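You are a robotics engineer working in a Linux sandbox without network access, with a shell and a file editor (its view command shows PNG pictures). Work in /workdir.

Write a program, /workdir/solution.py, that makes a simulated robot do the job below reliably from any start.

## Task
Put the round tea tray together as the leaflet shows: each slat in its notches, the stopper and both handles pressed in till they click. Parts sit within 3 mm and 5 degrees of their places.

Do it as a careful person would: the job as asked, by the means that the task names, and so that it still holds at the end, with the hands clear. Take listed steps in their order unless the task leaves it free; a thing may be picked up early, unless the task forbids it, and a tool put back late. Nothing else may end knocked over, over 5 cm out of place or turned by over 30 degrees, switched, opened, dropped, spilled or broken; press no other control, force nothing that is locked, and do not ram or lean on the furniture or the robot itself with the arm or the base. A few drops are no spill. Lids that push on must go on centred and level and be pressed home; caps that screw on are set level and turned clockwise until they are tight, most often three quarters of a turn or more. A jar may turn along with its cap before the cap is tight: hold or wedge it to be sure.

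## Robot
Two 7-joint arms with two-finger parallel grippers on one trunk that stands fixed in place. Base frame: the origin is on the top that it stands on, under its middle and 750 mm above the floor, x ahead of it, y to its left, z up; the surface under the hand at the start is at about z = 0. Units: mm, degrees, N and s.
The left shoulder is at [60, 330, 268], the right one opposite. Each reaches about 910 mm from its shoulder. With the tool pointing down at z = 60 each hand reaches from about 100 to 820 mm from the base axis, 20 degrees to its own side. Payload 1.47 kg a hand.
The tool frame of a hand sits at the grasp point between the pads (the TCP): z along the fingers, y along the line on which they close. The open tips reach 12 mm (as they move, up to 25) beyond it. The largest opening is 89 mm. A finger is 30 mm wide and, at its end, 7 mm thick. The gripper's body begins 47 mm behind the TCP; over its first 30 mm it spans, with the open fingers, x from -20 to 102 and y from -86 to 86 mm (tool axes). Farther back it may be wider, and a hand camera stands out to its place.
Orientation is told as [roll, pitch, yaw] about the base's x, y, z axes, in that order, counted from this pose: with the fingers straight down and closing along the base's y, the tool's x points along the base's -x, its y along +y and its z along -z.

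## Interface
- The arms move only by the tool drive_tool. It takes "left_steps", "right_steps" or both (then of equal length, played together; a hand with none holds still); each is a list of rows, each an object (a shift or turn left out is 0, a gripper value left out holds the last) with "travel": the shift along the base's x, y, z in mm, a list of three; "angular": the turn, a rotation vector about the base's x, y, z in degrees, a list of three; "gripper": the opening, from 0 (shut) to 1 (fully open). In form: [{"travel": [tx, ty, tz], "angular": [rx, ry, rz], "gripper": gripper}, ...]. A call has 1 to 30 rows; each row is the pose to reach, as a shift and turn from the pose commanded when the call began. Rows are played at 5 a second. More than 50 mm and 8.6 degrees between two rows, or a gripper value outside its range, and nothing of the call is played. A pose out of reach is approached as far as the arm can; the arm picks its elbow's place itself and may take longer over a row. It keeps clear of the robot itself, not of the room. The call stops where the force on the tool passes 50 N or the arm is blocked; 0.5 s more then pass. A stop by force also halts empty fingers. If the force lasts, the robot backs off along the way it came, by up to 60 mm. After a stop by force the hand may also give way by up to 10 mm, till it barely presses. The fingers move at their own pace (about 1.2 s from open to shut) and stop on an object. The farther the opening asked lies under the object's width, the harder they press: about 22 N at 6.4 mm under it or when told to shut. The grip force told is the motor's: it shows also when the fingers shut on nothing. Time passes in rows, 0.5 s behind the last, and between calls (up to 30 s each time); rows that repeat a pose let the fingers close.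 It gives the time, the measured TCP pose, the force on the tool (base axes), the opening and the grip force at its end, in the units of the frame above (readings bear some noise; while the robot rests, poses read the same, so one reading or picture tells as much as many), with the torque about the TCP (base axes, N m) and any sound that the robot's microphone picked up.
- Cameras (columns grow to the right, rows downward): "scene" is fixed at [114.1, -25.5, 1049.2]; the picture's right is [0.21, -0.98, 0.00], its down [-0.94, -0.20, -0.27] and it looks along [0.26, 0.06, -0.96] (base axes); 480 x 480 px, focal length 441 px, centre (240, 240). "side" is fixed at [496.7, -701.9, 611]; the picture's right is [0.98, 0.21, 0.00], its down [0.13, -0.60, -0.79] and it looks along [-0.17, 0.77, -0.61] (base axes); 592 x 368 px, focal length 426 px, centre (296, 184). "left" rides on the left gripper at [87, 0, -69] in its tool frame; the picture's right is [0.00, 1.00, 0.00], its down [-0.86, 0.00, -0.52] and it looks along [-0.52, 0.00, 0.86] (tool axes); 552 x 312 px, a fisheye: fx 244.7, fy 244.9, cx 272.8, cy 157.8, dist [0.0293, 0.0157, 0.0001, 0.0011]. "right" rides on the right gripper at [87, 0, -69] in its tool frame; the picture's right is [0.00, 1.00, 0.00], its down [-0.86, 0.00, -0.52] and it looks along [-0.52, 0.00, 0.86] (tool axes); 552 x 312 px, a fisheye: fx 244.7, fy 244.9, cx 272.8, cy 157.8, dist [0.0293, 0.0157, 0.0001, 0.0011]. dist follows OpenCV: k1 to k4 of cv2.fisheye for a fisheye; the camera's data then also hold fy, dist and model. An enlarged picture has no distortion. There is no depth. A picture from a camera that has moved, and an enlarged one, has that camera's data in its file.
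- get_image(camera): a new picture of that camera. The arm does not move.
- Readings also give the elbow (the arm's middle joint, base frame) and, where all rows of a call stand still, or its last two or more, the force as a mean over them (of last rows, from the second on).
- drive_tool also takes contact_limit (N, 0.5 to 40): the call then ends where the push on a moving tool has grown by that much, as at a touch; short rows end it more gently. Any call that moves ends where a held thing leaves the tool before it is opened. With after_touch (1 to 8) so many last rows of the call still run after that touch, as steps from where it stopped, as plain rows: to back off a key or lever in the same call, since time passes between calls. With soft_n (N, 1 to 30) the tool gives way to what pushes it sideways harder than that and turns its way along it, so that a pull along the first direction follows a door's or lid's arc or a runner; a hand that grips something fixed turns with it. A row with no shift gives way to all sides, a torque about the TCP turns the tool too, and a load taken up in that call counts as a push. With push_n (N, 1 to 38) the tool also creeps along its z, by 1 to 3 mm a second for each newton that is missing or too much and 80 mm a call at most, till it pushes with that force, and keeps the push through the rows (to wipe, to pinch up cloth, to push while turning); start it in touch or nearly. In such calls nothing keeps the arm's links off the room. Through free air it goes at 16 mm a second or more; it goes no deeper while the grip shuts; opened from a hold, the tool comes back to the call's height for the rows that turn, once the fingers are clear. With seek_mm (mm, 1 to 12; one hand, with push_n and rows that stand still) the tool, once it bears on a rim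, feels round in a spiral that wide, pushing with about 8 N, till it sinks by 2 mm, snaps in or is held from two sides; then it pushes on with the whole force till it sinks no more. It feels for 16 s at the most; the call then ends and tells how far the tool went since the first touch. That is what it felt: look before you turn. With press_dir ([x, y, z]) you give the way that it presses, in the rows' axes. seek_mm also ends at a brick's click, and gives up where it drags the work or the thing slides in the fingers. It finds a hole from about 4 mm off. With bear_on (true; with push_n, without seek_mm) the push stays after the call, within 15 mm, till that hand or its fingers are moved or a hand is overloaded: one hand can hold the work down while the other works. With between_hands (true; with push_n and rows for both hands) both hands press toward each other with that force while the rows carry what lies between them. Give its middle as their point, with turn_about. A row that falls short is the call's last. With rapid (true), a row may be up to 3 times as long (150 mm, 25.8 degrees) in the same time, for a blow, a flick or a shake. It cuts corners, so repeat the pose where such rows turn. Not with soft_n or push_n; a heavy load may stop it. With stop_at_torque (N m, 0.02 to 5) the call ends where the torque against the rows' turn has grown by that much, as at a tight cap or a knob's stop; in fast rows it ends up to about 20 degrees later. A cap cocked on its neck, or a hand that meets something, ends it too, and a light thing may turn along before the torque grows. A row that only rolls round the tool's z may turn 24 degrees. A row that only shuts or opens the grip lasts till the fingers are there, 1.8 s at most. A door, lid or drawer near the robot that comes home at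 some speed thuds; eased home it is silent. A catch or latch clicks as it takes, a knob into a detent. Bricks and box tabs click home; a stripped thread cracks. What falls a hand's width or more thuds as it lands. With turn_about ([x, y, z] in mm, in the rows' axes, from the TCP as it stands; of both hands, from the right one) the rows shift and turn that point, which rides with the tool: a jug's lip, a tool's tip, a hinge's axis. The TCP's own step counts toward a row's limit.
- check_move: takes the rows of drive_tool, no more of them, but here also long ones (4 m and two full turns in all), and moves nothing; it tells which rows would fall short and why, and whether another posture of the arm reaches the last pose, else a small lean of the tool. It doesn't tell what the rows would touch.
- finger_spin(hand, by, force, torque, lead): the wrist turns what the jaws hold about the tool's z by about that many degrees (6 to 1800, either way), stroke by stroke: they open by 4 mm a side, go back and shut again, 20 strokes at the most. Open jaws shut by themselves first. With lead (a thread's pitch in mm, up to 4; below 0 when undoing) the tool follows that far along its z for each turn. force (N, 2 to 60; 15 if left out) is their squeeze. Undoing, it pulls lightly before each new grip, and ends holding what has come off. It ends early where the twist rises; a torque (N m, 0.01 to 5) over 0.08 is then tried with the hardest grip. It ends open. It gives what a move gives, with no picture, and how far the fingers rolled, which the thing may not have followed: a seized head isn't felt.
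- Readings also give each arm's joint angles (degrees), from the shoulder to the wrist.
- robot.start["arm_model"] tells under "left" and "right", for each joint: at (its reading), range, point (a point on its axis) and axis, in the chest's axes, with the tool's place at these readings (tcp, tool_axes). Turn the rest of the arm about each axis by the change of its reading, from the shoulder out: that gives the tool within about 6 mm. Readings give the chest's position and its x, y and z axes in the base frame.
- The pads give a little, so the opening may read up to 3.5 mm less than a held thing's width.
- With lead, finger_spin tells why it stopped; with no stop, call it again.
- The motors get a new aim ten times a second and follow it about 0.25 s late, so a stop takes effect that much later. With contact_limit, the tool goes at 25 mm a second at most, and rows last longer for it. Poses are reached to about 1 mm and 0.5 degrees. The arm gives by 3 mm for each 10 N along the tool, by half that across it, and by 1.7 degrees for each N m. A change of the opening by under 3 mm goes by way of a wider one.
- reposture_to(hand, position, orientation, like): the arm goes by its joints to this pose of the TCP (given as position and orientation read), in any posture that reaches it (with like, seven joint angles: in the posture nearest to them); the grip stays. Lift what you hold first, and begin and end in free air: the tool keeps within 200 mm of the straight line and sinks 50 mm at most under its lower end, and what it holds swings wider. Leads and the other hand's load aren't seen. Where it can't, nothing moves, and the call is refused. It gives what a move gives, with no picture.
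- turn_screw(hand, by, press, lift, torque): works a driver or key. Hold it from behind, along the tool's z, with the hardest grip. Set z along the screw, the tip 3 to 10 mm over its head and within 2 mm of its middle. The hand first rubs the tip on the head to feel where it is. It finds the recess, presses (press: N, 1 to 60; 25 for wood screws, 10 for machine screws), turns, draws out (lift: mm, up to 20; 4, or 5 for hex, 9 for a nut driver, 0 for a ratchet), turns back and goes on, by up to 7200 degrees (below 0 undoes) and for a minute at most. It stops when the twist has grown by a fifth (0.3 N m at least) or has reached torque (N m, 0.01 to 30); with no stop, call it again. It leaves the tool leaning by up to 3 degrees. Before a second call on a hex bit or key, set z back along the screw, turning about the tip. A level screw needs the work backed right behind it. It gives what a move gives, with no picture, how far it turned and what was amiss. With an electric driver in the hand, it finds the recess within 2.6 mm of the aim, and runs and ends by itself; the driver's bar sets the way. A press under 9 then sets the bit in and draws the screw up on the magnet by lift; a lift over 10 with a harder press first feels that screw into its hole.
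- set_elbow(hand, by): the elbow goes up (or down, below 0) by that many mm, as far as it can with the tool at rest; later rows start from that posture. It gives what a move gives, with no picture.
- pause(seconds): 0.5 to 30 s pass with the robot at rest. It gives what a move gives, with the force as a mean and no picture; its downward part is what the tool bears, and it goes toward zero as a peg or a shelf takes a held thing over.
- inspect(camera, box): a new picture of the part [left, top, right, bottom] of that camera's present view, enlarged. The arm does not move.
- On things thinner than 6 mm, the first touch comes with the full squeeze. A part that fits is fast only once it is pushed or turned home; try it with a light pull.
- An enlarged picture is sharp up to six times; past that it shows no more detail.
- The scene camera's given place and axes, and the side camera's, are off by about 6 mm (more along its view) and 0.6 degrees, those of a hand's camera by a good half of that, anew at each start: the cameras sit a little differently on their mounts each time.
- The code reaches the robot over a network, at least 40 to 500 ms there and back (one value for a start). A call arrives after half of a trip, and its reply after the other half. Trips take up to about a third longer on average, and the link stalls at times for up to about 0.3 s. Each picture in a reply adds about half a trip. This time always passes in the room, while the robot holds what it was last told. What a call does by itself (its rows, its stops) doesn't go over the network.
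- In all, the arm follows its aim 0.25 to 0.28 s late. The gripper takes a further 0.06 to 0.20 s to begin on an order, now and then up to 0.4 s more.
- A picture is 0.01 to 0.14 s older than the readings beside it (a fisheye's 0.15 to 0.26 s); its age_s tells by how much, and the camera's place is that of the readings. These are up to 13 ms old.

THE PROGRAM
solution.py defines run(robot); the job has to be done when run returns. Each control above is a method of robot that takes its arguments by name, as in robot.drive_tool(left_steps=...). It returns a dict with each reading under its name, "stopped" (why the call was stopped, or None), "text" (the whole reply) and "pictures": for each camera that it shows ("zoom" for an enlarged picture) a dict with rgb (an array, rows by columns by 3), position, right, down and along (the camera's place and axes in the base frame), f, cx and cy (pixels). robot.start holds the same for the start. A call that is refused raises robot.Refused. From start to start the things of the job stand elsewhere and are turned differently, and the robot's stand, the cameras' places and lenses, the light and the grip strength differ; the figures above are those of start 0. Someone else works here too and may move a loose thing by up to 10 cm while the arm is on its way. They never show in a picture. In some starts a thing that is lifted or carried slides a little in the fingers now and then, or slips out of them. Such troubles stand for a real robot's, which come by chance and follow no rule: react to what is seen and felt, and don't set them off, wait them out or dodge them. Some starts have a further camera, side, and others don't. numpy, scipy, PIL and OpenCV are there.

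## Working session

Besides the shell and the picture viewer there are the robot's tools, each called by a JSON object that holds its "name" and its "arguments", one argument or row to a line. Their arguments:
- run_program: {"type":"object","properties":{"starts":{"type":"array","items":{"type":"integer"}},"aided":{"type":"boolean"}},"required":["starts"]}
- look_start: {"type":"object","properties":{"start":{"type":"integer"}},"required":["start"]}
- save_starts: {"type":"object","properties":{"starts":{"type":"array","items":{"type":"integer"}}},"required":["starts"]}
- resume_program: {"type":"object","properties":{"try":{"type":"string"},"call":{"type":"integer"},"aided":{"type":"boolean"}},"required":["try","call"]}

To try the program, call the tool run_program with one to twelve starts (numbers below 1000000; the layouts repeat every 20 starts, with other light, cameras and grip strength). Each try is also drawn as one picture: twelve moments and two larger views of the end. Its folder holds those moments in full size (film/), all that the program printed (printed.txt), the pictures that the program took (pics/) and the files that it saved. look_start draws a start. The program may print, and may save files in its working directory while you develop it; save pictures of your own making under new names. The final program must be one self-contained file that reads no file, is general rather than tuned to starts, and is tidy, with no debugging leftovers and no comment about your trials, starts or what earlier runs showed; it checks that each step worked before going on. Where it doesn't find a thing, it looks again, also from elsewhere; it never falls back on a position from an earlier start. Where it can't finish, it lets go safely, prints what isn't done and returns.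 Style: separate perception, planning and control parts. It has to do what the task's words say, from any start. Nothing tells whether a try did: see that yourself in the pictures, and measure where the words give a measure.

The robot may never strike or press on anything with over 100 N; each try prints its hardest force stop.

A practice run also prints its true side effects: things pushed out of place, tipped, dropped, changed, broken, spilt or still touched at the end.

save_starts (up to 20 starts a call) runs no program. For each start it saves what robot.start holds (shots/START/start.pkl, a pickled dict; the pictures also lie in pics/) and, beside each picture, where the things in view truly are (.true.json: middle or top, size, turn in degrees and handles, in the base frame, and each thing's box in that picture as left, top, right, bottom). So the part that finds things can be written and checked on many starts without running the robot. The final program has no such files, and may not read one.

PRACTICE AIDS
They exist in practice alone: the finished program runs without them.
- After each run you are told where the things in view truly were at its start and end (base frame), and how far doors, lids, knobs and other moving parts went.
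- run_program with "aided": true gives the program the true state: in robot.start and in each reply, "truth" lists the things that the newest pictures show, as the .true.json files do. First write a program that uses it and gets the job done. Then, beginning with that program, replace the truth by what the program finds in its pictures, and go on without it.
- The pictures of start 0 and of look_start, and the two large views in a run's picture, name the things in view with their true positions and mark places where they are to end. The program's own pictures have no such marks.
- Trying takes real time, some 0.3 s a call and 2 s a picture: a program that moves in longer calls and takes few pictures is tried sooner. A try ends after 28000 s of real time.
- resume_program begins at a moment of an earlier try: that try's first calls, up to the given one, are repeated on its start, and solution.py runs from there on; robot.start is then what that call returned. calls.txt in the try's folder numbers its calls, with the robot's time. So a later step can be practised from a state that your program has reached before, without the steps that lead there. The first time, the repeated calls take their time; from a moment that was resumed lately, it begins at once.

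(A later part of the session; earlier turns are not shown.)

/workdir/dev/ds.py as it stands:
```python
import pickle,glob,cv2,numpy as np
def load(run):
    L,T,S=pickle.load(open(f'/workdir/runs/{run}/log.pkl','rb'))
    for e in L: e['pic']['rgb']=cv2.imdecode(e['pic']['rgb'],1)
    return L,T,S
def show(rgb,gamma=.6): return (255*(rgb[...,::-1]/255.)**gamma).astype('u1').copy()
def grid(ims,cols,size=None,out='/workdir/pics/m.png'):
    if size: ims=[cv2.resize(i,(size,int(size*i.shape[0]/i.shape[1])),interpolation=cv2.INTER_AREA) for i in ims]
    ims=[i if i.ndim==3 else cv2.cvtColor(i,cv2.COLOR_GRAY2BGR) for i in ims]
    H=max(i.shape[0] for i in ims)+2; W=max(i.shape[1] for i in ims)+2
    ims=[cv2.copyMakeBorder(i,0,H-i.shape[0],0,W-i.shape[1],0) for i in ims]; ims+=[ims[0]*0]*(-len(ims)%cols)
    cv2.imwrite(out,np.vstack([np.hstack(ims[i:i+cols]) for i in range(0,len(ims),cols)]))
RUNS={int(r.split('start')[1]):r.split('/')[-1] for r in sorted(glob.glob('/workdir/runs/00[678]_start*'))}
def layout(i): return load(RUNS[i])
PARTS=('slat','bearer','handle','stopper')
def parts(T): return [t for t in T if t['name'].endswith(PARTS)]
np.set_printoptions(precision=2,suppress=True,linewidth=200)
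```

```bash
cd /workdir && cat src/50_control.py; cat dev/hooks.py; cat b.sh lg.sh
```

```text
# ======================================================================
# Control: the two hands
# ======================================================================

class Link:
    """The robot, with its newest readings and a count of the clicks that it has heard."""

    def __init__(self, robot):
        self.robot = robot
        self.readings, self.clicks = robot.start, 0

    def call(self, name, **arguments):
        try:
            reply = getattr(self.robot, name)(**arguments)
        except self.robot.Refused as refusal:
            raise Blocked(f"{name} was refused: {refusal}") from None
        if "left_position" in reply:
            self.readings = reply
        self.clicks += sum(str(reply.get("heard")).count(sound) for sound in ("snap", "click"))
        return reply


@dataclass
class Held:
    shape: Shape
    T: np.ndarray       # the part in the tool's frame
    width: float
    setbacks: int = 0


class Hand:
    """One arm with its gripper and its camera.

    Each move ends a little off its aim, anew each time. So moves are reckoned from the aim,
    which the rows of drive_tool count from, and not from the measured pose."""

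    GIVE = np.array([0.15, 0.15, 0.3])      # mm for each N, along the tool's axes

    def __init__(self, link, side):
        self.link, self.side = link, side
        self.arm = Arm(side, link.robot.start)
        self.lens = link.robot.start["pictures"][side]
        self.camera_error, self.held = np.zeros(6), None
        self.aim, self.openings = self.T, [self._read("opening")]

    def _read(self, name):
        return np.array(self.link.readings[f"{self.side}_{name}"], float)

    @property
    def T(self):
        turn = Rotation.from_euler("xyz", self._read("orientation"), degrees=True)
        return pose(self._read("position"), turn.as_matrix() @ TOOL_DOWN)

    @property
    def q(self):
        return self._read("joint angles")

    @property
    def force(self):
        return self._read("wrist_force")

    @property
    def opening(self):
        return float(self._read("opening"))

    @property
    def load(self):
        return self.held and apply(self.held.T, self.held.shape.outline)

    @property
    def part(self):
        return Fit(self.T @ self.held.T, self.held.shape)

    @property
    def boxes(self):
        return gripper_boxes(self.opening).at(self.T)

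    def grips(self, width):
        """Whether the fingers stand as they do on a thing of that width."""
        return width - 4.0 < self.opening < width + 2.5

    def _arrive(self, aim):
        """Notes the aim after a move, unless the readings speak against it."""
        unloaded = self.T @ pose(-self.GIVE * (self.force @ self.T[:3, :3]))
        distance, angle = gap(aim, unloaded)
        self.aim = aim if distance < 3 and angle < 2 else unloaded
        self.openings.append(self.opening)

    def _drive(self, rows, **options):
        return self.link.call("drive_tool", **{f"{self.side}_steps": rows}, **options)

    def line(self, T, pace=30.0, rest=1, **options):
        """Moves the tool straight to T, at most pace mm in a row; tells whether it was stopped."""
        shift, turn = T[:3, 3] - self.aim[:3, 3], rotvec(T[:3, :3] @ self.aim[:3, :3].T)
        count = min(int(max(np.linalg.norm(shift) / pace, np.linalg.norm(turn) / 7)) + 1, 30 - rest)
        shares = np.minimum(np.arange(1, count + rest + 1) / count, 1)
        stopped = self._drive([{"travel": (s * shift).tolist(), "angular": (s * turn).tolist()} for s in shares],
                              **options)["stopped"]
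        share = (self.T[:3, 3] - self.aim[:3, 3]) @ shift / max(shift @ shift, 1e-6) if stopped else 1
        self._arrive(blend(self.aim, T, np.clip(share, 0, 1)))
        return bool(stopped)

    def feel(self, T, pace, limit):
        """Moves straight to T but stops where the force has grown by limit; tells whether it did."""
        return self.line(T, pace, contact_limit=limit)

    def open_to(self, opening):
        self._drive([{"gripper": float(np.clip(opening / FULL_OPENING, 0, 1))}] * 2)
        self.openings = [self.opening]

    def hop(self, q):
        """Goes by the joints to posture q; tells whether it got there."""
        T = self.arm.tool(q)[0]
        angles = Rotation.from_matrix(T[:3, :3] @ TOOL_DOWN).as_euler("xyz", degrees=True)
        reply = self.link.call("reposture_to", hand=self.side, position=T[:3, 3].tolist(),
                               orientation=angles.tolist(), like=q.tolist())
        self._arrive(T)
        return not reply["stopped"] and np.abs(self.q - q).max() < 25

    def travel(self, space, q):
        """Goes to posture q along a clear route."""
        route = space.route(self.q, q)
        if route is None:
            raise Blocked(f"no clear way for the {self.side} hand")
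        for stop in route:
            arrived = self.hop(stop)
            self.check_hold()
            if not arrived:
                raise Setback(f"the {self.side} hand was held up")

    def check_hold(self):
        if self.held and not self.grips(self.held.width):
            part, self.held = self.part, None
            raise Dropped(part)

    def close_on(self, shape, grip, T):
        """Shuts the fingers on a part that lies as a grip at tool pose T expects it."""
        self.open_to(0)
        if not self.grips(grip.width):
            raise Setback("the fingers did not close on it as they should")
        self.held = Held(shape, shifted(inv(grip.T), apply(inv(self.T), T[:3, 3]) * (1, 0, 1)), grip.width)

    def let_go(self, spare):
        """Opens the fingers by spare mm and draws them back off the part."""
        self.open_to(self.opening + spare)
        self.held = None
        self.feel(backed(self.aim, 25), 6, 6)

    def pixels(self, points):
        """Where points show in the hand camera's fisheye picture."""
        seen = apply(inv(nudged(self.T @ CAMERA_MOUNT, self.camera_error)), points)
        off = np.maximum(np.hypot(seen[:, 0], seen[:, 1]), 1e-9)
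        angle = np.arctan2(off, seen[:, 2])
        bent = angle * (1 + sum(k * angle ** (2 * n + 2) for n, k in enumerate(self.lens["dist"])))
        return (self.lens["cx"], self.lens["cy"]) + seen[:, :2] * (bent / off)[:, None] * self.lens["f"]

    def look(self, points=None, shields=()):
        """An enlarged picture that takes in the points, or else the middle of the view."""
        rows, columns = self.lens["rgb"].shape[:2]
        low, high = np.array([(columns - rows) / 2, 0]), np.array([(columns + rows) / 2, rows])
        if points is not None:
            pixels = self.pixels(points)
            low = np.clip(pixels.min(0), (low[0] - 50, 0), (high[0], rows - 50))
            high = np.clip(pixels.max(0), low + 50, (high[0] + 50, rows))
        picture = self.link.call("inspect", camera=self.side, box=[int(v) for v in (*low, *high)])["pictures"]["zoom"]
        told = pose(picture["position"], frame_from(x=picture["right"], z=picture["along"]))
        return View(picture, blend(told, self.T @ CAMERA_MOUNT, 0.5), self, [self.boxes, *shields])
import time, pickle, traceback, os
_T0=time.time(); _LOG=open('log.txt','w'); _N=[0]; _VIEWS=[]; _CALLS=[0]
np.set_printoptions(precision=2,suppress=True,linewidth=200)
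def log(*a): print(*a,file=_LOG,flush=True)
def _pose(T): return f"{T[:3,3].round(1)} yaw {heading(T[:,0]):.1f} pitch {np.degrees(np.arcsin(T[2,0])):.1f} roll {np.degrees(np.arctan2(T[2,1],T[2,2])):.1f}"
_call=Link.call
def _logged(self,name,**k):
    try: r=_call(self,name,**k)
    except Setback as e: log('   REFUSED',name,e); raise
    _CALLS[0]+=1
    s=k.get('hand') or k.get('camera') or ('left' if 'left_steps' in k else 'right'); R=self.readings
    opts={a:b for a,b in k.items() if a not in('left_steps','right_steps','hand','position','orientation','like','camera','press_dir')}
    rows=k.get(s+'_steps'); extra={a:b for a,b in r.items() if not a.startswith(('left','right','chest','stopped in')) and 'times; it' not in a and a not in('pictures','text','truth','clock','stopped')}
    log(f"  #{_CALLS[0]} t={R['clock']:.0f} {name[:5]} {s[0]}",(len(rows),np.round(rows[-1].get('travel',()),1),rows[0].get('gripper','')) if rows else '',opts or '',*(('->',R[s+'_position'],'F',R[s+'_wrist_force'],'o',R[s+'_opening'],'g',R[s+'_gripper_force']) if name!='inspect' else ()),(r.get('stopped') or '').replace('the force on the tool changed by as much as was asked','TOUCH').split('; the commanded')[0].replace('stopped in ','').replace(f'({s} hand)',''),extra or '')
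    if r.get('stopped') and 'as much as was asked' not in r['stopped']: log('      TEXT',' | '.join(l for l in r['text'].split('\n') if not l.startswith(('left_','right_','chest','clock')))[:500])
    return r
Link.call=_logged
_vinit=View.__init__
def _vi(self,picture,T,hand,shields):
    _vinit(self,picture,T,hand,shields); self.rgb=picture['rgb']; self.n=_CALLS[0]
    self.raw=dict(f=picture['f'],cx=picture['cx'],cy=picture['cy'],rgb=cv2.imencode('.png',picture['rgb'])[1])
    os.makedirs('v',exist_ok=True)
    pickle.dump((self.raw,T,hand.side,hand.camera_error,[(s.limits,s.T) for s in shields],hand.T,hand.held and (hand.held.shape.name,hand.held.T,hand.held.width)),open(f'v/{self.n}.pkl','wb'))
View.__init__=_vi
def _fitlog(name):
    f=globals()[name]
    def g(*a,**k):
        t=time.process_time(); r=f(*a,**k)
        views=[v for x in list(a)+list(k.values()) if isinstance(x,list) for v in x if isinstance(v,View)]
        for x in (r if isinstance(r,list) else [r]):
            log(f' {name}',[v.n for v in views],*((x.shape.name if x.shape else '',_pose(x.T),'s %.2f l %.0f'%(x.support,x.length)) if isinstance(x,Fit) else (x if x is None else _pose(x),)),'%.1fs'%(time.process_time()-t))
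            if isinstance(x,Fit) and name!='spot_parts': pickle.dump((name,[v.n for v in views],x.shape and x.shape.name,x.T),_FITS); _FITS.flush()
        return r
    globals()[name]=g
_FITS=open('fits.pkl','wb')
for _n in('measure_tub','measure_part','measure_held','check_held','measure_fitted','spot_parts','spot_tub'): _fitlog(_n)
_fit_part=fit_part
def fit_part(*a,**k):
    r=_fit_part(*a,**k)
    caller=traceback.extract_stack(limit=2)[0].name
    if caller not in('<genexpr>','best_fit','check_held','<listcomp>'):
        log(' fit in',caller,[v.n for v in a[2]],r.shape.name,_pose(r.T),'s %.2f l %.0f'%(r.support,r.length),'from',_pose(a[1])); pickle.dump((caller,[v.n for v in a[2]],r.shape.name,r.T),_FITS); _FITS.flush()
    return r
def _wrap(cls,name):
    f=getattr(cls,name)
    def g(self,*a,**k):
        d=[x.side if isinstance(x,Hand) else x.shape.name+str(x.T[:3,3].round(1)) if isinstance(x,(Place,Fit)) else f'T {_pose(x.T)} grip {x.grip and (x.grip.width,x.grip.cost,x.grip.T[:3,3].round(1))}' if isinstance(x,Reach) else _pose(x) if isinstance(x,np.ndarray) and x.shape==(4,4) else '' for x in a]
        log(f'== {name}',*d,f'[real {time.time()-_T0:.0f} cpu {time.process_time():.0f}]')
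        if name=='fill': pickle.dump(dict(bench={a:b for a,b in vars(self.bench).items() if a in('tall','margin','tub','side')},loose=[(x.shape.name,x.T,x.support) for x in self.bench.loose],fitted=[T for T in self.bench.fitted.values()],cam=[h.camera_error for h in self.hands]),open(f'state_{_CALLS[0]}.pkl','wb'))
        try: r=f(self,*a,**k)
        except Setback as e: log('   SETBACK',name,type(e).__name__,e); raise
        if name=='examine': log('   held',_pose(a[0].held.T),a[0].held.width,'openings',np.array(a[0].openings))
        return r
    setattr(cls,name,g)
for _n in('prepare','calibrate','find_tub','find_part','pick','grasp','examine','pass_over','line_up','insert','confirm','recover','fill','press_home','put_down','review','survey','finish'):
    if hasattr(Fitter,_n): _wrap(Fitter,_n)
_run=run
def run(robot):
    try: _run(robot)
    except Exception: log(traceback.format_exc()); print(traceback.format_exc()[-600:])
    print('calls',_CALLS[0],'real %.0f cpu %.0f'%(time.time()-_T0,time.process_time()))
#!/bin/bash
cd /workdir; ./build.sh src/00_head.py src/10_geometry.py src/20_shapes.py src/30_perception.py src/40_planning.py src/45_bench.py src/50_control.py src/60_job.py "$@"
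#!/bin/bash
# usage: lg.sh run from-line to-line
sed -n "${2:-1},${3:-\$}p" /workdir/runs/$1/log.txt | grep -v "repos.*g [0-9.]* *$\|inspe" | sed -E 's/array\(\[\], dtype=float64\), //; s/array//g; s/\{.contact_limit.: ([0-9]+)\}/lim\1/; s/ +/ /g; s/(0\.[0-9]{2})[0-9]+/\1/; s/, \x27\x27\)/)/; s/ drive / /; s/ t=[0-9]+//; s/\[ /[/g; s/ \]/]/g; s/ ,/,/g; s/ \[real.*//; s/ g [0-9.]+//; s/measure_/m_/; s/ [0-9.]+s$//; s/\(\[/[/; s/\]\)\)/])/' | cut -c1-190
```

```bash
cd /workdir && cat src/60_job.py
```

```text
# ======================================================================
# The job
# ======================================================================

ATTEMPTS = 5
# Survey stations on one side: the camera's x and y, and the x on the table at which it looks.
STATIONS = ((430, 130, 400), (470, 330, 500), (400, 330, 290))
STATION_SHIFTS = ((0, 0), (-50, -40), (30, 30))
# Waiting places of a tool, from its shoulder: ahead, outward and up.
WAITING = ((250, 0, 70), (270, 90, 130), (150, 220, 90), (300, 30, 260), (60, 280, 120))
SEATED = 2.8                    # mm above its place from which on a part has entered its seat
PRESS_FORCES = (18, 26, 34)
TOLERANCE = (2.5, 4.2)          # mm and degrees


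def surroundings(fit, margin=18):
    """Points round a part, for framing it in a picture."""
    return fit.box(margin).corners()[0]


class Team:
    """Both hands at the bench: getting about, and looking."""

    def __init__(self, robot):
        self.link = Link(robot)
        self.hands = [Hand(self.link, "right"), Hand(self.link, "left")]
        self.bench = Bench([hand.arm for hand in self.hands], [hand.q for hand in self.hands])

    def partner(self, hand):
        return self.hands[hand is self.hands[0]]

    def nearest(self, point):
        """Both hands, the one whose shoulder is nearer first."""
        return sorted(self.hands, key=lambda hand: np.linalg.norm(hand.arm.shoulder - point))

    def space(self, hand, alone=False):
        other = self.partner(hand)
        return Space(hand.arm, self.bench.airspace(), hand.opening, hand.load,
                     None if alone else other.arm.obstacle(other.q, other.load))

    def step_aside(self, hand, coming=None):
        """Sends a hand to a waiting place that is clear of the other arm, also in a posture that this is to take."""
        space, other = self.space(hand), self.partner(hand)
        future = other.arm.obstacle(other.q if coming is None else coming, other.load)
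        for room, (ahead, outward, up) in itertools.product((40, 15), WAITING):
            T = pose(hand.arm.shoulder + (ahead, np.sign(hand.arm.shoulder[1]) * outward, up), tool_rotation(180))
            there = gap(T, hand.T)[0] < 10
            q = hand.q if there else space.posture(T, 5)
            if q is not None and hand.arm.room(q, future) > room:
                return None if there else hand.travel(space, q)
        raise Blocked(f"the {hand.side} hand finds no place to wait")

    def go(self, hand, q, alone=True):
        """Takes a hand to a posture, if alone then once the other is out of its way; tells whether it got there."""
        try:
            if alone:
                self.step_aside(self.partner(hand), q)
            hand.travel(self.space(hand), q)
        except Blocked:
            return False
        return True

    def views(self, hand, points, distance, count, taken=(), options=CLOSE_VIEWS, apart=25, alone=True):
        """The pictures taken so far of some points, and more from other directions till there are count."""
        space, views, target = self.space(hand, alone), list(taken), points.mean(0)
        shields = [] if alone else [self.partner(hand).boxes]
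        for yaw, pitch, farther in options:
            if len(views) >= count:
                break
            T = viewpoint(target, distance * farther, heading(target - hand.arm.shoulder) + 180 + yaw, pitch)
            eye = (T @ CAMERA_MOUNT)[:3, 3]
            if any(angle_between(eye - target, view.T[:3, 3] - target) < apart for view in views) \
                    or self.bench.fixed.clearance(np.linspace(target, eye, 20)[5:]).min() < 0 \
                    or any(shield.hides(points, eye).mean() > 0.3 for shield in shields):
                continue
            q = space.posture(T, 10, near=hand.q)
            if q is not None and self.go(hand, q, alone):
                views.append(hand.look(points, shields))
        return views

    def survey(self, shift, stereo=False):
        """Pictures of the whole table; with stereo, three at each station from which heights can be told."""
        stations = []
        for hand, (x, y, ahead) in itertools.product(self.hands, STATIONS):
            outward = np.sign(hand.arm.shoulder[1]) * Y
            R = tool_rotation(180, 31.2 + np.degrees(np.arctan2(ahead - x, 450)))
            T = pose(np.array([x + shift[0], 0, 450]) + (y + shift[1]) * outward - R @ CAMERA_MOUNT[:3, 3], R)
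            steps = [shifted(T, -40 * X), shifted(T, 40 * outward)] if stereo else []
            q = self.space(hand, alone=True).posture(T, 5, then=steps)
            if q is not None and self.go(hand, q):
                stations.append([hand.look()])
                for step in steps:
                    hand.line(step, 45)
                    stations[-1].append(hand.look())
        return stations

    def prepare(self):
        """Finds the tub and what stands around it, calibrates both cameras on the tub, and spots the parts."""
        for hand in self.hands:
            q = hand.arm.raised(hand.q, 335)
            if q is not None:
                hand.hop(q)
        for shift in STATION_SHIFTS:
            stations = self.survey(shift, stereo=True)
            self.bench.tub = spot_tub([views[0] for views in stations]) if len(stations) > 3 else None
            if self.bench.tub is not None:
                break
        else:
            raise Setback("the tub was not found")
        self.bench.take_in(np.vstack([tall_points(views) for views in stations]), margin=14)
        for hand in self.hands:
            self.calibrate(hand)
        self.bench.take_in(np.vstack([tall_points(views) for views in stations]), margin=4)
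        self.bench.loose = spot_parts([views[0] for views in stations], [place.shape for place in leaflet()],
                                      self.bench.may_hold_parts)
        self.bench.bound()

    def tub_outline(self):
        return apply(self.bench.tub, ring(125, 25, 16))

    def calibrate(self, hand):
        for distance in (270, 310, 250):
            views = self.views(hand, self.tub_outline(), distance, 5, options=ROUND_VIEWS, apart=15)
            fit = measure_tub(self.bench.tub, views, rough=True, calibrate=True)
            if len(views) >= 3 and fit.support > 0.55:
                hand.camera_error, self.bench.tub = fit.mount, fit.T
                return
            self.spot_tub_again()
        raise Setback(f"the {hand.side} camera could not be calibrated")

    def spot_tub_again(self):
        for shift in STATION_SHIFTS:
            T = spot_tub([views[0] for views in self.survey(shift)])
            if T is not None:
                self.bench.tub = min((T @ S for S in HALF_TURN), key=lambda T: gap(T, self.bench.tub)[1])
                return
        raise Setback("the tub was not found")

    def find_tub(self, hand, count=2, taken=(), covers=()):
        """Measures the tub anew, seeking it over the whole table if it has gone; returns the pictures."""
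        for _ in range(3):
            views = self.views(hand, self.tub_outline(), 250, count, taken, apart=35)
            fit = measure_tub(self.bench.tub, views, self.bench.covers() + list(covers), rough=True)
            if fit.support > 0.5:
                self.bench.tub = fit.T
                return views
            self.spot_tub_again()
            taken = ()
        raise Setback("the tub could not be measured")

    def find_part(self, shape, missing):
        """A closely measured part of a shape, with its pictures; missing lists all shapes not yet fitted."""
        bench, shifts = self.bench, itertools.cycle(STATION_SHIFTS)
        for _ in range(8):
            alike = [fit for fit in bench.loose if not fit.measured and {fit.shape, shape} == {BEARER, SLATS[1]}]
            known = [fit for fit in bench.loose if fit.shape is shape] or alike
            if not known:
                bench.loose = spot_parts([views[0] for views in self.survey(next(shifts))], missing, bench.may_hold_parts)
                continue
            rough, views = min(known, key=bench.rank), []
            for hand in self.nearest(rough.T[:3, 3]):
                views = self.views(hand, surroundings(rough, 22), 166 + 0.4 * rough.shape.size[0], 2, views)
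            fit = measure_part(rough, views, bench.covers(rough))
            bench.loose = [other for other in bench.loose if other is not rough] + [fit] * (fit is not None)
            if fit is None:
                bench.loose = [other for other in bench.loose if other.shape is not shape]
            elif fit.shape is shape:
                return fit, views
        raise Setback("it was not found")


class Fitter(Team):
    """Picks up the parts, passes them between the hands, and fits them."""

    def holder(self):
        return next((hand for hand in self.hands if hand.held), None)

    def pick(self, fit, views, place):
        """Picks up a measured part, and returns the hand that holds it."""
        planner = Planner(self.bench)
        for hand in self.nearest(fit.T[:3, 3]):
            for reach in itertools.islice(planner.pickings(hand.arm, self.partner(hand).arm, fit, place), 4):
                hand.open_to(reach.opening)
                if self.go(hand, reach.q):
                    self.grasp(hand, reach, fit, views, planner)
                    return hand
        self.bench.mishaps.append(fit.T)
        raise Setback("no grip reaches it")

    def grasp(self, hand, reach, fit, views, planner):
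        """From above a part: makes sure that it is still there, grips it and lifts it."""
        view, covers = hand.look(surroundings(fit)), self.bench.covers(fit)
        check = fit_part(fit.shape, fit.T, [view], (7, 4, 2.5, 2, 2), rise=0.5, covers=covers)
        if check.support < 0.35 or np.linalg.norm(check.T[:2, 3] - fit.T[:2, 3]) > 3.5:
            raise Setback("it has moved")
        part = fit_part(fit.shape, fit.T, views + [view], (3, 2, 1.5, 1.5), rise=4, covers=covers).T
        T = shifted(reach.T, part[:3, 3] - fit.T[:3, 3])
        self.bench.mishaps.append(reach.T)
        if hand.feel(backed(T, 14), 10, 5) or hand.feel(T, 1.5, 3):
            if (T[:3, 3] - hand.T[:3, 3]) @ T[:3, 2] > min(3.5, fit.shape.size.min() / 3):
                raise Setback("the fingers met something on the way down")
            hand.line(backed(hand.aim, 1.2 + tip_reach(reach.grip.width) - tip_reach(reach.opening)))
        hand.close_on(fit.shape, reach.grip, T)
        self.bench.loose.remove(fit)
        self.bench.vacated.append(part)
        for lifted in planner.lifting(hand.aim, fit):
            caught = hand.feel(lifted, 8, 8)
            hand.check_hold()
            if caught:
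                raise Setback("it caught on something")
        self.bench.mishaps.pop()

    def examine(self, hand, views):
        """Measures how a part sits in a hand; if it seems to have slid, the other hand's camera looks too."""
        hand.check_hold()
        held, tool = hand.held, hand.T
        if held.shape.kind == "slat" and abs(np.median(hand.openings) + 0.1 - held.width) > 0.55:
            width = 13 + (np.median(hand.openings) > 13.4)
            held.T, held.width = held.T @ spin(90 * (width - held.width) * X), width
        expected = tool @ held.T
        fit = measure_held(held.shape, expected, tool, held.width, views)
        if len(views) == 1:
            firm = check_held(held.shape, expected, tool, views[0])
            if firm.support > max(0.45, fit.support - 0.1) and gap(firm.T, expected)[0] < 1.8:
                held.T = inv(tool) @ blend(expected, firm.T, 0.6)
                return
            views = self.views(self.partner(hand), surroundings(hand.part, 14), 210, 3, views, apart=35, alone=False)
            fit = measure_held(held.shape, expected, tool, held.width, views)
        if fit.support < 0.4 or len(views) < 2:
            raise Misheld("it was not made out in the fingers")
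        held.T = inv(tool) @ fit.T

    def pass_over(self, giver, place):
        """Passes a part to the other hand, and returns that."""
        taker, held = self.partner(giver), giver.held
        passings = Planner(self.bench).passings(giver.arm, taker.arm, place, held.T, held.width)
        for giving, taking in itertools.islice(passings, 4):
            taker.open_to(taking.opening)
            if self.go(giver, giving.q) and self.go(taker, taking.q, alone=False):
                break
        else:
            raise Misheld("it cannot be fitted from this grip")
        around, grip = surroundings(giver.part), taking.grip
        self.examine(giver, [giver.look(around, [taker.boxes]), taker.look(around, [giver.boxes])])
        T = min((giver.part.T @ S @ grip.T for S in held.shape.symmetries), key=lambda T: gap(T, taking.T)[1])
        if gap(T, taking.T)[1] > 20 or not hands_clear(inv(giver.T) @ T, held.width, grip.width, 1.0):
            raise Setback("it sits otherwise in the fingers than planned")
        self.bench.mishaps.append(giving.T)
        if taker.line(backed(T, 50), 15) or taker.feel(backed(T, 14), 10, 4) or taker.feel(T, 2, 3):
            raise Setback("the taking hand met something")
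        giver.check_hold()
        taker.close_on(held.shape, grip, T)
        giver.let_go(SPARE_OPENING)
        giver.line(backed(giver.aim, 50), 20)
        taker.check_hold()
        self.bench.mishaps.pop()
        return taker

    def line_up(self, hand, place):
        """Brings a part over its place and measures both there; returns the hand and its tool pose for fitting."""
        for _ in range(4):
            reach = Planner(self.bench).fitting(hand.arm, place, hand.held.T, hand.held.width)
            if reach is None:
                hand = self.pass_over(hand, place)
                continue
            if not self.go(hand, reach.q):
                self.bench.mishaps.append(reach.T)
                continue
            view = hand.look()
            self.examine(hand, [view])
            tub = measure_tub(self.bench.tub, [view], self.bench.covers() + [hand.part.box()])
            if tub.support < 0.4 or gap(tub.T, self.bench.tub)[0] > 2.5:
                self.find_tub(hand)
                continue
            self.bench.tub = blend(self.bench.tub, tub.T, 0.6)
            aims = Planner(self.bench).aims(place, hand.held.T, hand.held.width)
            T = min(aims, key=lambda T: gap(T, reach.T)[1], default=None)
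            if T is not None and gap(T, reach.T)[1] < 25:
                return hand, T
        raise Misheld("it could not be lined up with its place")

    def seat(self, hand, place, T):
        """Lowers a held part into its seat. Where it catches, it is tried again to the side to which the edge pushes."""
        def height():
            hand.check_hold()
            return hand.T[2, 3] - T[2, 3]

        hand.line(shifted(T, height() * Z), 15)
        if hand.feel(shifted(T, (place.depth + 4) * Z), 6, 4):
            hand.check_hold()
            raise Setback("it met something above its place")
        aside = np.zeros(3)
        for guess in (X, -X, Y, -Y, 0 * X):
            hand.feel(shifted(T, aside - 4 * Z), 1.0, 6)
            if height() > SEATED:
                hand.line(shifted(hand.aim, -2.5 * Z), 1.0, rest=3)
            if height() <= SEATED:
                return
            push = hand.force * (1, 1, 0)
            aside = aside + 1.2 * unit(push) if np.linalg.norm(push) > 1.3 else 1.8 * self.bench.tub[:3, :3] @ guess
            hand.line(shifted(hand.aim, (place.depth + 5 - height()) * Z), 4)
            hand.line(shifted(T, aside + (place.depth + 2.5) * Z))
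        raise Setback("it did not go in")

    def press(self, hand, clicks):
        """Presses straight down, and harder each time till the count of clicks has passed the given one."""
        for force in PRESS_FORCES:
            hand.feel(shifted(hand.aim, -(3 + 0.4 * force) * Z), 1.0, force)
            if self.link.clicks > clicks:
                return True
        return False

    def insert(self, hand, place, T):
        """Seats a part, presses it home if it is to click, and lets go; tells whether it is as fast as it should be."""
        clicks = self.link.clicks
        self.seat(hand, place, T)
        fast = not place.clicks or self.press(hand, clicks)
        if hand.force[2] > 2.5:
            hand.line(shifted(hand.aim, (hand.T[2, 3] - hand.aim[2, 3]) * Z))
        hand.let_go(LEAST_SPARE if place.shape.kind == "slat" else SPARE_OPENING)
        hand.line(shifted(hand.aim, 35 * Z), 20)
        return fast

    def press_home(self, fit):
        """Presses on a part that stands in its seat with shut finger tips; tells whether it clicked."""
        for hand in self.nearest(fit.T[:3, 3]):
            hand.open_to(0)
            for reach in Planner(self.bench).pressings(hand.arm, fit):
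                if self.go(hand, reach.q):
                    clicks = self.link.clicks
                    hand.feel(shifted(reach.T, -3 * Z), 2, 4)
                    clicked = self.press(hand, clicks)
                    hand.line(reach.hover, 15)
                    return clicked
        return False

    def judge(self, place, views):
        """A part's pose near its place, and whether it sits there."""
        goal = self.bench.tub @ place.T
        fit = measure_fitted(place.shape, goal, views, self.bench.covers(place))
        distance, angle = place.shape.error(fit.T, goal)
        return fit, fit.support > 0.4 and distance < TOLERANCE[0] and (angle < TOLERANCE[1] or place.shape is STOPPER)

    def confirm(self, hand, place, fast):
        """Looks at a part that was let go in its place, and books it as fitted or as loose again."""
        own = Fit(self.bench.goal(place), place.shape)
        fit, sits = self.judge(place, self.find_tub(hand, 2, [hand.look()], [own.box()]))
        distance, angle = place.shape.error(fit.T, own.T)
        if not fast and fit.support > 0.4 and distance < 8 and angle < 15:
            fast = self.press_home(fit) or sits
        if place.clicks and fast:
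            self.bench.fitted[place] = place.T
        elif sits and fast:
            self.bench.fitted[place] = inv(self.bench.tub) @ fit.T
        else:
            self.bench.loose.append(fit)
            raise Setback("it does not sit in its place")

    def put_down(self, hand):
        """Lays the held part on the table."""
        held = hand.held
        for reach in itertools.islice(Planner(self.bench).restings(hand.arm, held.shape, held.T, held.width), 6):
            if self.go(hand, reach.q):
                hand.feel(shifted(reach.T, 25 * Z), 5, 3) or hand.feel(shifted(reach.T, -8 * Z), 1.5, 3)
                self.bench.loose.append(hand.part)
                hand.let_go(SPARE_OPENING)
                hand.line(shifted(hand.aim, 50 * Z), 20)
                return

    def withdraw(self):
        """Draws both hands back into free air."""
        for hand in sorted(self.hands, key=lambda hand: hand.held is not None):
            space = self.space(hand)
            if space.clearances(hand.q).min() < 0:
                if not hand.held:
                    hand.open_to(hand.opening + LEAST_SPARE)
                    hand.feel(backed(hand.aim, 60), 8, 8)
                hand.feel(shifted(hand.aim, max(5 - space.hand_room(hand.aim), 1) * Z), 8, 8)

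    def recover(self, setback):
        """Gets ready for a new attempt; a part that is held badly, or will not go in, is laid down."""
        try:
            if isinstance(setback, Dropped):
                self.bench.loose = [fit for fit in self.bench.loose if fit.shape is not setback.part.shape]
            self.withdraw()
            hand = self.holder()
            if hand:
                hand.check_hold()
                hand.held.setbacks += 1
                if isinstance(setback, Misheld) or hand.held.setbacks > 2:
                    self.put_down(hand)
        except Dropped as dropped:
            self.recover(dropped)
        except Setback:
            self.withdraw()

    def fill(self, place, missing):
        """Fits one part; tells whether that worked."""
        for _ in range(ATTEMPTS):
            try:
                hand = self.holder() or self.pick(*self.find_part(place.shape, missing), place)
                hand, T = self.line_up(hand, place)
                self.confirm(hand, place, self.insert(hand, place, T))
                return True
            except Setback as setback:
                print(f"{place.shape.name}: {setback}")
                self.recover(setback)
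        return False

    def review(self):
        """Looks over the finished tray, and books the slats that no longer sit in their places as loose."""
        views = self.find_tub(self.hands[0], 3)
        for place in [place for place in self.bench.fitted if place.shape.kind == "slat"]:
            fit, sits = self.judge(place, views)
            if not sits:
                del self.bench.fitted[place]
                self.bench.loose.append(fit)

    def assemble(self, places):
        for _ in range(3):
            missing = [place for place in places if place not in self.bench.fitted]
            if not missing:
                return
            for index, place in enumerate(missing):
                if not self.fill(place, [place.shape for place in missing[index:]]):
                    return
            self.review()

    def finish(self):
        """Lays down what is still held, and takes both hands away from the table."""
        self.recover(Misheld())
        for hand in self.hands:
            with suppress(Setback):
                self.step_aside(hand)


def run(robot):
    fitter, places = Fitter(robot), leaflet()
    try:
        fitter.prepare()
        fitter.assemble(places)
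    except Setback as setback:
        print(f"Stopped: {setback}")
    finally:
        fitter.finish()
    missing = [place.shape.name for place in places if place not in fitter.bench.fitted]
    print(f"Not fitted: {', '.join(missing)}" if missing else "The tray is put together.")
```

```bash
cd /workdir && ls runs | tail -20; cat dev/x_reach.py; cat dev/env.py; cat dev/t_plan.py; cat dev/t_near.py
```

```text
007_start5
007_start6
007_start7
007_start8
008_start12
008_start13
008_start14
008_start15
008_start16
008_start17
008_start18
008_start19
009_start10
009_start3
010_start10
011_start103
011_start105
011_start110
011_start112
012_start110
import pickle
def run(robot):
    S=pickle.load(open('/workdir/shots/10/start.pkl','rb'))
    link=Link(robot)
    class R: start=dict(robot.start,pictures=S['pictures'])
    l2=Link(R); L=Hand(l2,'left'); Rt=Hand(l2,'right'); L.link=Rt.link=link
    def txt(r): return ' | '.join(l for l in r['text'].split('\n') if not l.startswith(('left_','right_','chest','clock')))[:330]
    print(L.q,Rt.q,L.T[:3,3])
    print(txt(link.call('check_move',left_steps=[{'travel':[0,0,-5*k]} for k in (1,2,3)])))
    print('balls',Space(L.arm,Terrain((-700,700)),23,other=Rt.arm.obstacle(Rt.q)).clearances(L.q)[0,-len(L.arm.radii):].round())
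    # move the right arm farther away
    Rt.hop(Rt.arm.postures(pose((120,-610,388),tool_rotation(180)))[0])
    print(txt(link.call('check_move',left_steps=[{'travel':[0,0,-5*k]} for k in (1,2,3)])))
    L.line(shifted(L.aim,(0,60,150)),40); L.hop(L.arm.postures(pose((310,330,338),tool_rotation(180)))[0]); 
    Rt.hop(Rt.arm.postures(pose((310,-330,338),tool_rotation(180)))[0])
    T=pose((260,-330,90),tool_rotation(180)); Rt.hop(Rt.arm.postures(T)[0])
    for lean in (0,15,30):
      for yaw in (180,0):
        T=pose((290,-330,80),rot(lean*Y)@tool_rotation(yaw)@rot(5*Z)); Q=Rt.arm.postures(T)
        if not len(Q): T=T@spin(25*Z); Q=Rt.arm.postures(T)
        Rt.hop(Q[0])
        print(lean,yaw,txt(link.call('check_move',right_steps=[{'travel':[-10*k,0,0]} for k in range(1,18)])))
        Rt.line(shifted(Rt.aim,-150*X),12); print('   ',Rt.T[:3,3],Rt.q,'my room',Space(Rt.arm,Terrain((-700,700)),89).clearances(Rt.q).min().round())
        Rt.aim=Rt.T; Rt.line(shifted(Rt.aim,100*X),25)
import sys,time; sys.path.insert(0,'/workdir/dev')
from ds import *
for f in ['00_head','10_geometry','20_shapes','30_perception','40_planning','45_bench']: exec(compile(open(f'/workdir/src/{f}.py').read(),f,'exec'))
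cv2.setNumThreads(1)
class FakeHand:
    def __init__(s,side): s.side=side; s.camera_error=np.zeros(6)
def toolT(r,s): return pose(r[s+'_position'],Rotation.from_euler('xyz',r[s+'_orientation'],degrees=True).as_matrix()@TOOL_DOWN)
def mkview(e,H,mode='mix',S=None):
    p=e['pic']; s=e['side']; C=pose(p['position'],frame_from(x=p['right'],z=p['along'])); Tt=toolT(e['read'],s)
    if mode=='tcp': C=Tt@CAMERA_MOUNT
    if mode=='mix': C=blend(C,Tt@CAMERA_MOUNT,.5)
    if mode=='fk': C=Arm(s,S).tool(np.array(e['read'][s+'_joint angles']))[0]@CAMERA_MOUNT
    v=View(p,C,H[s],[gripper_boxes(e['read'][s+'_opening']).at(Tt)]); v.rgb=p['rgb']; v.e=e; return v
def shift_of(T):
    return np.array([t for t in T if t['name']=='electric kettle'][0]['centre'][:2])-(511,-140)
def hands(): return {s:FakeHand(s) for s in('left','right')}
import os
def calibrated(i,cache=True):
    L,T,S=layout(i); H=hands(); fn=f'/workdir/dev/cal_{i}.pkl'
    if cache and os.path.exists(fn): e,tub=pickle.load(open(fn,'rb'))
    else:
        T0=spot_tub([mkview(e,H) for e in L if e['tag']=='survey' and e['k']==0]); e={}
        for s in H:
            f=measure_tub(T0,[mkview(e,H) for e in L if e['tag']=='tub' and e['side']==s],rough=True,calibrate=True); e[s]=f.mount; tub=f.T
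            print(i,s,round(f.support,2),f.T[:2,3]-shift_of(T)-(302,0),end=' ')
        print(); pickle.dump((e,tub),open(fn,'wb'))
    for s in H: H[s].camera_error=e[s]
    return L,T,S,H,tub
def shape_of(name):
    return {'red drain stopper':STOPPER,'notched bearer':BEARER,'brass handle':HANDLE}.get(name) or [s for s in SLATS if s.name==name][0]
def overlay(v,fits,size=None,crop=True):
    im=show(v.rgb); U=[]
    for f,c in zip(fits,[(0,0,255),(255,255,0),(0,255,0)]*9):
        px=silhouette(f.T,v,v.T,f.shape)[1]; U.append(px)
        for u in px: cv2.circle(im,tuple(int(round(x*8)) for x in u),5,c,-1,cv2.LINE_AA,3)
    return im
def describe(f):
    T=f.T; return f"{T[:3,3].round(1)} yaw {heading(T[:,0]):.1f} tilt {angle_between(T[:3,2],Z):.1f} s {f.support:.2f} l {f.length:.0f}"
from env import *
WANT=[p.shape for p in leaflet()]
def scene(i):
    fn=f'/workdir/dev/scene_{i}.pkl'
    L,T,S,H,tub=calibrated(i)
    arms=[Arm(s,S) for s in('right','left')]; b=Bench(arms,[np.array(S[s+'_joint angles']) for s in('right','left')]); b.tub=tub
    if not os.path.exists(f'/tmp/tallc_{i}.pkl'):
        V=[mkview(e,H) for e in L if e['tag']=='survey']; pickle.dump([tall_points(V[k:k+3]) for k in range(0,len(V),3)],open(f'/tmp/tallc_{i}.pkl','wb'))
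    b.take_in(np.vstack(pickle.load(open(f'/tmp/tallc_{i}.pkl','rb'))),4)
    if os.path.exists(fn): F=[Fit(t,shape_of(n),1) for n,t in pickle.load(open(fn,'rb'))]
    else:
        V=[mkview(e,H) for e in L if e['tag']=='survey' and e['k']==0]
        b.loose=R=spot_parts(V,WANT,b.may_hold_parts); F=[]; print('found',len(R))
        for r in R:
            t=min(parts(T),key=lambda t:np.linalg.norm(r.T[:3,3]-t['centre']))
            V=[mkview(e,H) for e in L if e['tag']=='part' and e['truth']['centre']==t['centre']][:2]
            f=measure_part(r,V,b.covers(r))
            tilt=f and angle_between(f.T[:3,2],Z); tt=t['tilt']
            if f and f.shape.kind=='slat': tilt=min(tilt,180-tilt); tt=min(tt,180-tt)
            if f is None or f.shape is not shape_of(t['name']) or np.abs(f.T[:3,3]-t['centre']).max()>2 or abs(tilt-tt)>8: print('   ODD',t['name'],t['centre'],t['tilt'],len(V),f and (f.shape.name,describe(f)))
            F.append((t['name'],(f or r).T))
        pickle.dump(F,open(fn,'wb')); F=[Fit(t,shape_of(n),1) for n,t in F]
    b.loose=F; b.bound(); return b,arms
if __name__=='__main__':
  for i in map(int,sys.argv[1:]):
    b,arms=scene(i); out=[]; T0=time.time()
    for place in leaflet():
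        f=next((f for f in b.loose if f.shape is place.shape),None)
        if f is None: out.append('MISSING'); continue
        t0=time.time(); P=Planner(b)
        order=sorted(arms,key=lambda a:np.linalg.norm(a.shoulder-f.T[:3,3])); r=None
        for a,o in (order,order[::-1]):
            r=next(P.pickings(a,o,f,place),None)
            if r: break
        if r is None: out.append(f'NONE({f.shape.name} {f.T[:3,3].round()})')
        else:
            s=('' if a is order[0] else 'far')+'%.1f'%r.grip.cost
            if not P.fitting(a,place,inv(r.grip.T),r.grip.width):
                g,t=next(P.passings(a,o,place,inv(r.grip.T),r.grip.width)); s+=f'>{t.grip.cost:.1f}@{g.T[2,3]:.0f}'
            out.append(s+(f'[{time.time()-t0:.0f}s]' if time.time()-t0>4 else ''))
        b.loose.remove(f); b.fitted[place]=place.T
    print(i,'fence',round(b.fixed.fence[1]),*out,'%.0fs'%(time.time()-T0),flush=True)
from t_plan import *
b,arms=scene(3); arm=arms[0]
S=layout(3)[2]; print(np.array(S['arm_model']['right']['range']).tolist(), arm.points.round())
f=[f for f in b.loose if f.shape is STOPPER][0]; P=Planner(b); c=f.T[:3,3]; out=unit((c-arm.shoulder)*(1,1,0)); print(c)
sp=Space(arm,b.terrain(f),23)
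for lean in(0,15,25,30,35,40,45,55):
  for side in (0,25,-25):
    row=[]
    for yaw in range(0,360,45):
        R=rot(lean*(rot(side*Z)@np.cross(Z,out)))@tool_rotation(heading(out)+yaw); T=pose(c+3*Z-24.5*R[:,2],R)
        Q=arm.postures(T)
        if len(Q): cl=sp.clearances(Q); k=cl[:,len(sp.skin):].min(1).argmax(); row.append('%4.0f/%3.0f'%(cl[k,len(sp.skin):].min(),cl[k,:len(sp.skin)].min()))
        else: row.append('   -    ')
    print(lean,side,*row, Q[0].round() if len(Q) else '')
```

```bash
cd /workdir && cat runs/012_start110/printed.txt | cut -c1-400 | head -60; ./lg.sh 011_start110 1 200 | tail -70
```

```text
[ 62.3  48.3  23.   79.3 -23.7  55.9  39.8] [-3.000e-01 -4.480e+01  1.000e-01  1.357e+02  1.000e-01  8.910e+01
 -1.000e-01] [ 196.7 -306.    52.4]
left hand would fall short: row 1, 2, 3 (row 1: the arm would meet the robot's body; short by 5.0 mm and 0.0 degrees; no clear posture reaches the last pose from here; it does with the tool turned by [-9.0, 12.0, -1.0] degrees about the base axes)
balls [518. 518. 518. 518. 518. 518. 522. 498. 476. 455. 436. 418. 402. 387.
 358. 324. 329. 326. 329. 299. 269. 239. 210. 216. 188. 163. 140. 119.
  90.  62.  38.  38.  25.  17.   9.   5.   9.   2.   3.  90.  27.]
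Traceback (most recent call last):
  File "solution.py", line 1975, in run
    Rt.hop(Rt.arm.postures(pose((120,-610,388),tool_rotation(180)))[0])
    ~~~~~~^^^^^^^^^^^^^^^^^^^^^^^^^^^^^^^^^^^^^^^^^^^^^^^^^^^^^^^^^^^^^
  File "solution.py", line 1460, in hop
    reply = self.link.call("reposture_to", hand=self.side, position=T[:3, 3].tolist(),
  File "solution.py", line 1361, in call
    raise Blocked(f"{name} was refused: {refusal}") from None
<run_path>.Blocked: reposture_to was refused: it found no way there; nothing moved
 #72 l (2, 0.25) -> [194.8, -24.9, 240.8] F [0.3, -0.1, 0.3] o 23.3 
== grasp left T [196.7 -306.3 35.1] yaw -51.7 pitch 2.0 roll -178.3 grip (14, 0.0, [0., 0., 24.3]) stopper[197.8 -306.5 10.8]
 fit in grasp [74] stopper [197.6 -306.4 11.] yaw 11.5 pitch 1.4 roll -2.0 s 0.90 l 65 from [197.8 -306.5 10.8] yaw 8.3 pitch 2.5 roll -0.9
 fit in grasp [65, 67, 74] stopper [197.7 -306.5 10.8] yaw 7.0 pitch 2.2 roll -1.3 s 0.79 l 70 from [197.8 -306.5 10.8] yaw 8.3 pitch 2.5 roll -0.9
 #75 l (6, [1.7, -0.3, -40.8]) lim5 -> [196.3, -306.5, 51.9] F [0.6, 0.2, -0.2] o 23.3 
 #76 l (11, [0.6, -0.1, -14.]) lim3 -> [196.2, -306.4, 51.8] F [0.1, -0.3, -0.2] o 23.3 
 #77 l (2, 0.0) -> [196.2, -306.4, 51.8] F [0.5, 0.5, 0.3] o 0.1 
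 SETBACK grasp Setback the fingers did not close on it as they should
 SETBACK pick Setback the fingers did not close on it as they should
== recover
 #78 l (2, 0.04) -> [196.2, -306.4, 51.7] F [-0.5, -0.3, 0.3] o 3.9 
 #79 l (9, [-2.8, 0.5, 59.9]) lim8 -> [193.2, -305.5, 112.5] F [-0.1, 0.6, 0.9] o 3.9 
 #80 l (2, [0., 0., 1.]) lim8 -> [193.4, -305.5, 113.3] F [-0.1, 0.4, 0.1] o 3.9 
== find_part
 m_part [84, 86] stopper [197.6 -306.5 10.7] yaw -6.1 pitch 2.6 roll -0.3 s 0.77 l 73
== pick stopper[197.6 -306.5 10.7] stopper[0. 0. 15.]
 #87 r (2, 0.25) -> [228.8, -324.7, 87.9] F [-1.5, 0.6, 1.0] o 22.6 
== grasp right T [197.9 -306.4 39.4] yaw 173.7 pitch 27.4 roll -179.6 grip (14, 2.25, [1.6, 0., 28.7]) stopper[197.6 -306.5 10.7]
 fit in grasp [89] stopper [197. -306.5 10.8] yaw -5.2 pitch 15.8 roll 1.2 s 0.98 l 65 from [197.6 -306.5 10.7] yaw -6.1 pitch 2.6 roll -0.3
 fit in grasp [84, 86, 89] stopper [197.7 -306.5 10.8] yaw -5.9 pitch 2.9 roll -0.3 s 0.82 l 68 from [197.6 -306.5 10.7] yaw -6.1 pitch 2.6 roll -0.3
 #90 r (6, [-21.3, 2.1, -41.3]) lim5 -> [204.8, -306.7, 50.3] F [0.6, 0.9, 1.0] o 22.6 
 #91 r (11, [-6.4, 0.6, -12.4]) lim3 -> [197.8, -305.8, 39.5] F [-0.3, 0.1, 0.0] o 22.6 
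 #92 r (2, 0.0) -> [198.0, -305.8, 39.6] F [0.0, -0.3, 0.4] o 14.3 
 #93 r (10, [0., 0., 64.5]) lim8 -> [198.1, -306.6, 102.9] F [-0.2, 0.2, -0.7] o 14.3 
== line_up right stopper[0. 0. 15.]
== examine right
 m_held [96] stopper [301.6 -0.1 71.1] yaw -179.8 pitch -9.4 roll 0.3 s 0.72 l 37
 check_held [] stopper [302.5 -0. 75.2] yaw -179.8 pitch 0.3 roll 0.2 s 0.59 l 38
 m_held [96, 99, 103] stopper [303.2 0. 76.] yaw -179.7 pitch -1.5 roll -2.5 s 0.56 l 36
 held [-11.5 0. 25.4] yaw 179.9 pitch -28.2 roll 177.3 14 openings [14.3 14.3 14.3 14.3]
 m_tub [96] [302.1 -0.5 0.1] yaw 0.0 pitch 0.0 roll -0.0 s 0.82 l 789
== insert right stopper[0. 0. 15.] [300.3 1. 42.8] yaw 1.3 pitch 28.2 roll 177.0
 #104 r (2, [-0.3, 1.1, 0.]) -> [300.3, 1.1, 103.7] F [-0.7, -0.4, -0.3] o 14.3 
 #105 r (10, [0., 0., -51.]) lim4 -> [299.8, 0.3, 52.9] F [0.0, 0.0, 0.0] o 14.3 
 #106 r (16, [0., 0., -14.]) lim6 -> [300.3, 0.7, 43.7] F [-1.5, -0.8, 1.8] o 14.3 row 12 : TOUCH {'heard': 'snap'}
 #107 r (12, [0., 0., -10.2]) lim18 -> [300.4, 0.7, 43.6] F [-0.3, 0.0, -0.5] o 14.3 row 9 : TOUCH 
 #108 r (2, 0.26) -> [300.9, 1.8, 43.3] F [0.0, -0.4, -0.6] o 22.9 
 #109 r (6, [-11.8, 1.1, 22.]) lim6 -> [287.4, 2.0, 66.0] F [-0.2, 0.2, -0.4] o 22.9 
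 #110 r (3, [0., 0., 35.]) -> [290.2, 2.0, 100.9] F [-0.4, 1.4, -0.1] o 22.9 
== confirm right stopper[0. 0. 15.]
== find_tub right
 m_tub [111, 114] [301.7 -0.8 0.1] yaw 0.1 pitch 0.0 roll -0.0 s 0.79 l 693
 m_fitted [111, 114] stopper [301.7 -0.7 15.] yaw 8.3 pitch 0.6 roll -1.9 s 0.85 l 78
== fill bearer[0. 26.3 22.]
== find_part
 m_part [116, 118] bearer [306.8 -201.1 20.1] yaw 4.0 pitch 0.2 roll -0.0 s 0.79 l 525
== pick bearer[306.8 -201.1 20.1] bearer[0. 26.3 22.]
 #119 r (2, 0.19) -> [322.4, -211.6, 155.8] F [0.2, 1.0, -0.1] o 16.9 
== grasp right T [306.7 -201.1 42.7] yaw 4.0 pitch 0.2 roll 180.0 grip (8, 0.0, [0., 0., 22.6]) bearer[306.8 -201.1 20.1]
 fit in grasp [121] bearer [306.2 -201.1 20.3] yaw 4.0 pitch 3.9 roll 0.3 s 0.74 l 752 from [306.8 -201.1 20.1] yaw 4.0 pitch 0.2 roll -0.0
 fit in grasp [116, 118, 121] bearer [306.7 -201.1 20.3] yaw 4.0 pitch 0.3 roll -0.0 s 0.70 l 580 from [306.8 -201.1 20.1] yaw 4.0 pitch 0.2 roll -0.0
 #122 r (5, [0., -0., -32.]) lim5 -> [306.2, -201.3, 56.6] F [0.3, -0.4, 0.5] o 16.9 
 #123 r (11, [0., -0., -14.]) lim3 -> [307.4, -200.9, 41.9] F [-0.1, -0.1, 0.3] o 16.9 
 #124 r (2, 0.0) -> [307.4, -200.9, 42.0] F [0.1, 0.2, 0.1] o 7.9 
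 #125 r (9, [0., 0., 56.2]) lim8 -> [307.5, -201.0, 98.4] F [0.7, -0.5, -0.2] o 7.9 
== line_up right bearer[0. 26.3 22.]
== examine right
 m_held [127] bearer [301.4 26.2 75.4] yaw -0.4 pitch 2.6 roll -0.8 s 0.71 l 333
 check_held [] bearer [301.2 26.2 75.5] yaw -0.4 pitch 0.1 roll -0.2 s 0.71 l 316
 held [-0.6 -0.1 21.7] yaw 0.3 pitch -0.0 roll 180.0 8 openings [7.9 7.9 7.9]
 m_tub [127] [301.9 -0.9 0.2] yaw 0.0 pitch 0.0 roll -0.0 s 0.66 l 642
== insert right bearer[0. 26.3 22.] [302.3 25.3 43.9] yaw 0.3 pitch 0.0 roll 180.0
 #128 r (2, [0., -0.2, -0.5]) -> [302.3, 25.5, 97.7] F [0.4, -0.2, 0.0] o 7.9 
 #129 r (8, [0., 0., -37.3]) lim4 -> [301.9, 25.3, 61.0] F [-0.3, -0.3, 0.3] o 7.9 
 #130 r (22, [0., 0., -20.]) lim6 -> [302.1, 25.7, 44.1] F [0.1, -0.4, 0.2] o 7.9 row 20 : TOUCH 
 #131 r (2, 0.18) -> [301.6, 24.8, 44.3] F [-0.1, -0.6, 0.5] o 17.4 
 #132 r (6, [-0., 0., 25.]) lim6 -> [302.4, 25.4, 69.2] F [0.2, -0.4, 0.2] o 17.4 
 #133 r (3, [0., 0., 35.]) -> [302.7, 25.8, 105.3] F [0.7, -0.7, -0.4] o 17.4 
== confirm right bearer[0. 26.3 22.]
== find_tub right
```

```bash
cd /workdir && for r in 009_start10 009_start3 010_start10 011_start103 011_start105 011_start110 011_start112; do echo $r; grep -h "0.0)  ->\|openings" runs/$r/log.txt | sed -E 's/.* (l|r) .* o ([0-9.]+) g ([0-9.]+).*/\1:\2(\3)/; s/.* ([0-9]+) openings/w\1/' | tr '\n' ' '; echo; done
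```

```text
009_start10
r:14.0(28.1) r:7.9(28.3) r:7.7(27.9) l:13.0(27.6) l:13.2(28.2) l:13.0(28.1) l:12.6(27.6) l:12.9(27.9) l:12.8(27.7) 
009_start3

010_start10

011_start103

011_start105
r:18.8(27.8) w19 [18.8 18.8 18.8 18.8] l:14.1(27.7) w14 [14.1 14.1 14.1] r:7.9(27.9) w8 [7.9 7.9 7.9] r:7.9(27.9) w8 [7.9 7.9 7.9] l:13.5(28.2) w14 [13.5 13.5 13.5] w14 [13.5 13.5 13.5 13.5 13. ] r:14.1(28.0) w14 [14.1 13.8 14.3] w14 [14.1 13.8 14.3 13.7] l:13.2(27.8) r:13.7(28.4) r:14.1(27.6) w14 [14.1 14.1 14.1] l:12.8(28.0) w13 [12.8 12.8 12.8] l:13.3(27.8) w13 [13.3 13.3 13.3] l:13.2(27.6) w13 [13.2 13.2 12.8] l:12.7(27.8) w13 [12.7 12.7 12.7] l:12.7(28.2) w13 [12.7 12.7 12.7] l:13.0(28.1) w13 [13. 13. 13. 13.] 
011_start110
l:0.1(21.6) r:14.3(28.0) w14 [14.3 14.3 14.3 14.3] r:7.9(28.2) w8 [7.9 7.9 7.9] r:8.2(28.3) w8 [8.2 8.2 8.2] l:13.0(27.7) w13 [13. 13. 13.] l:13.4(28.0) w13 [13.4 13.4 13.4] l:12.8(27.7) w13 [12.8 12.8 12.8] l:13.1(27.7) w13 [13.1 12.6 12.6] 
011_start112
grep: runs/010_start10/log.txt: No such file or directory
```

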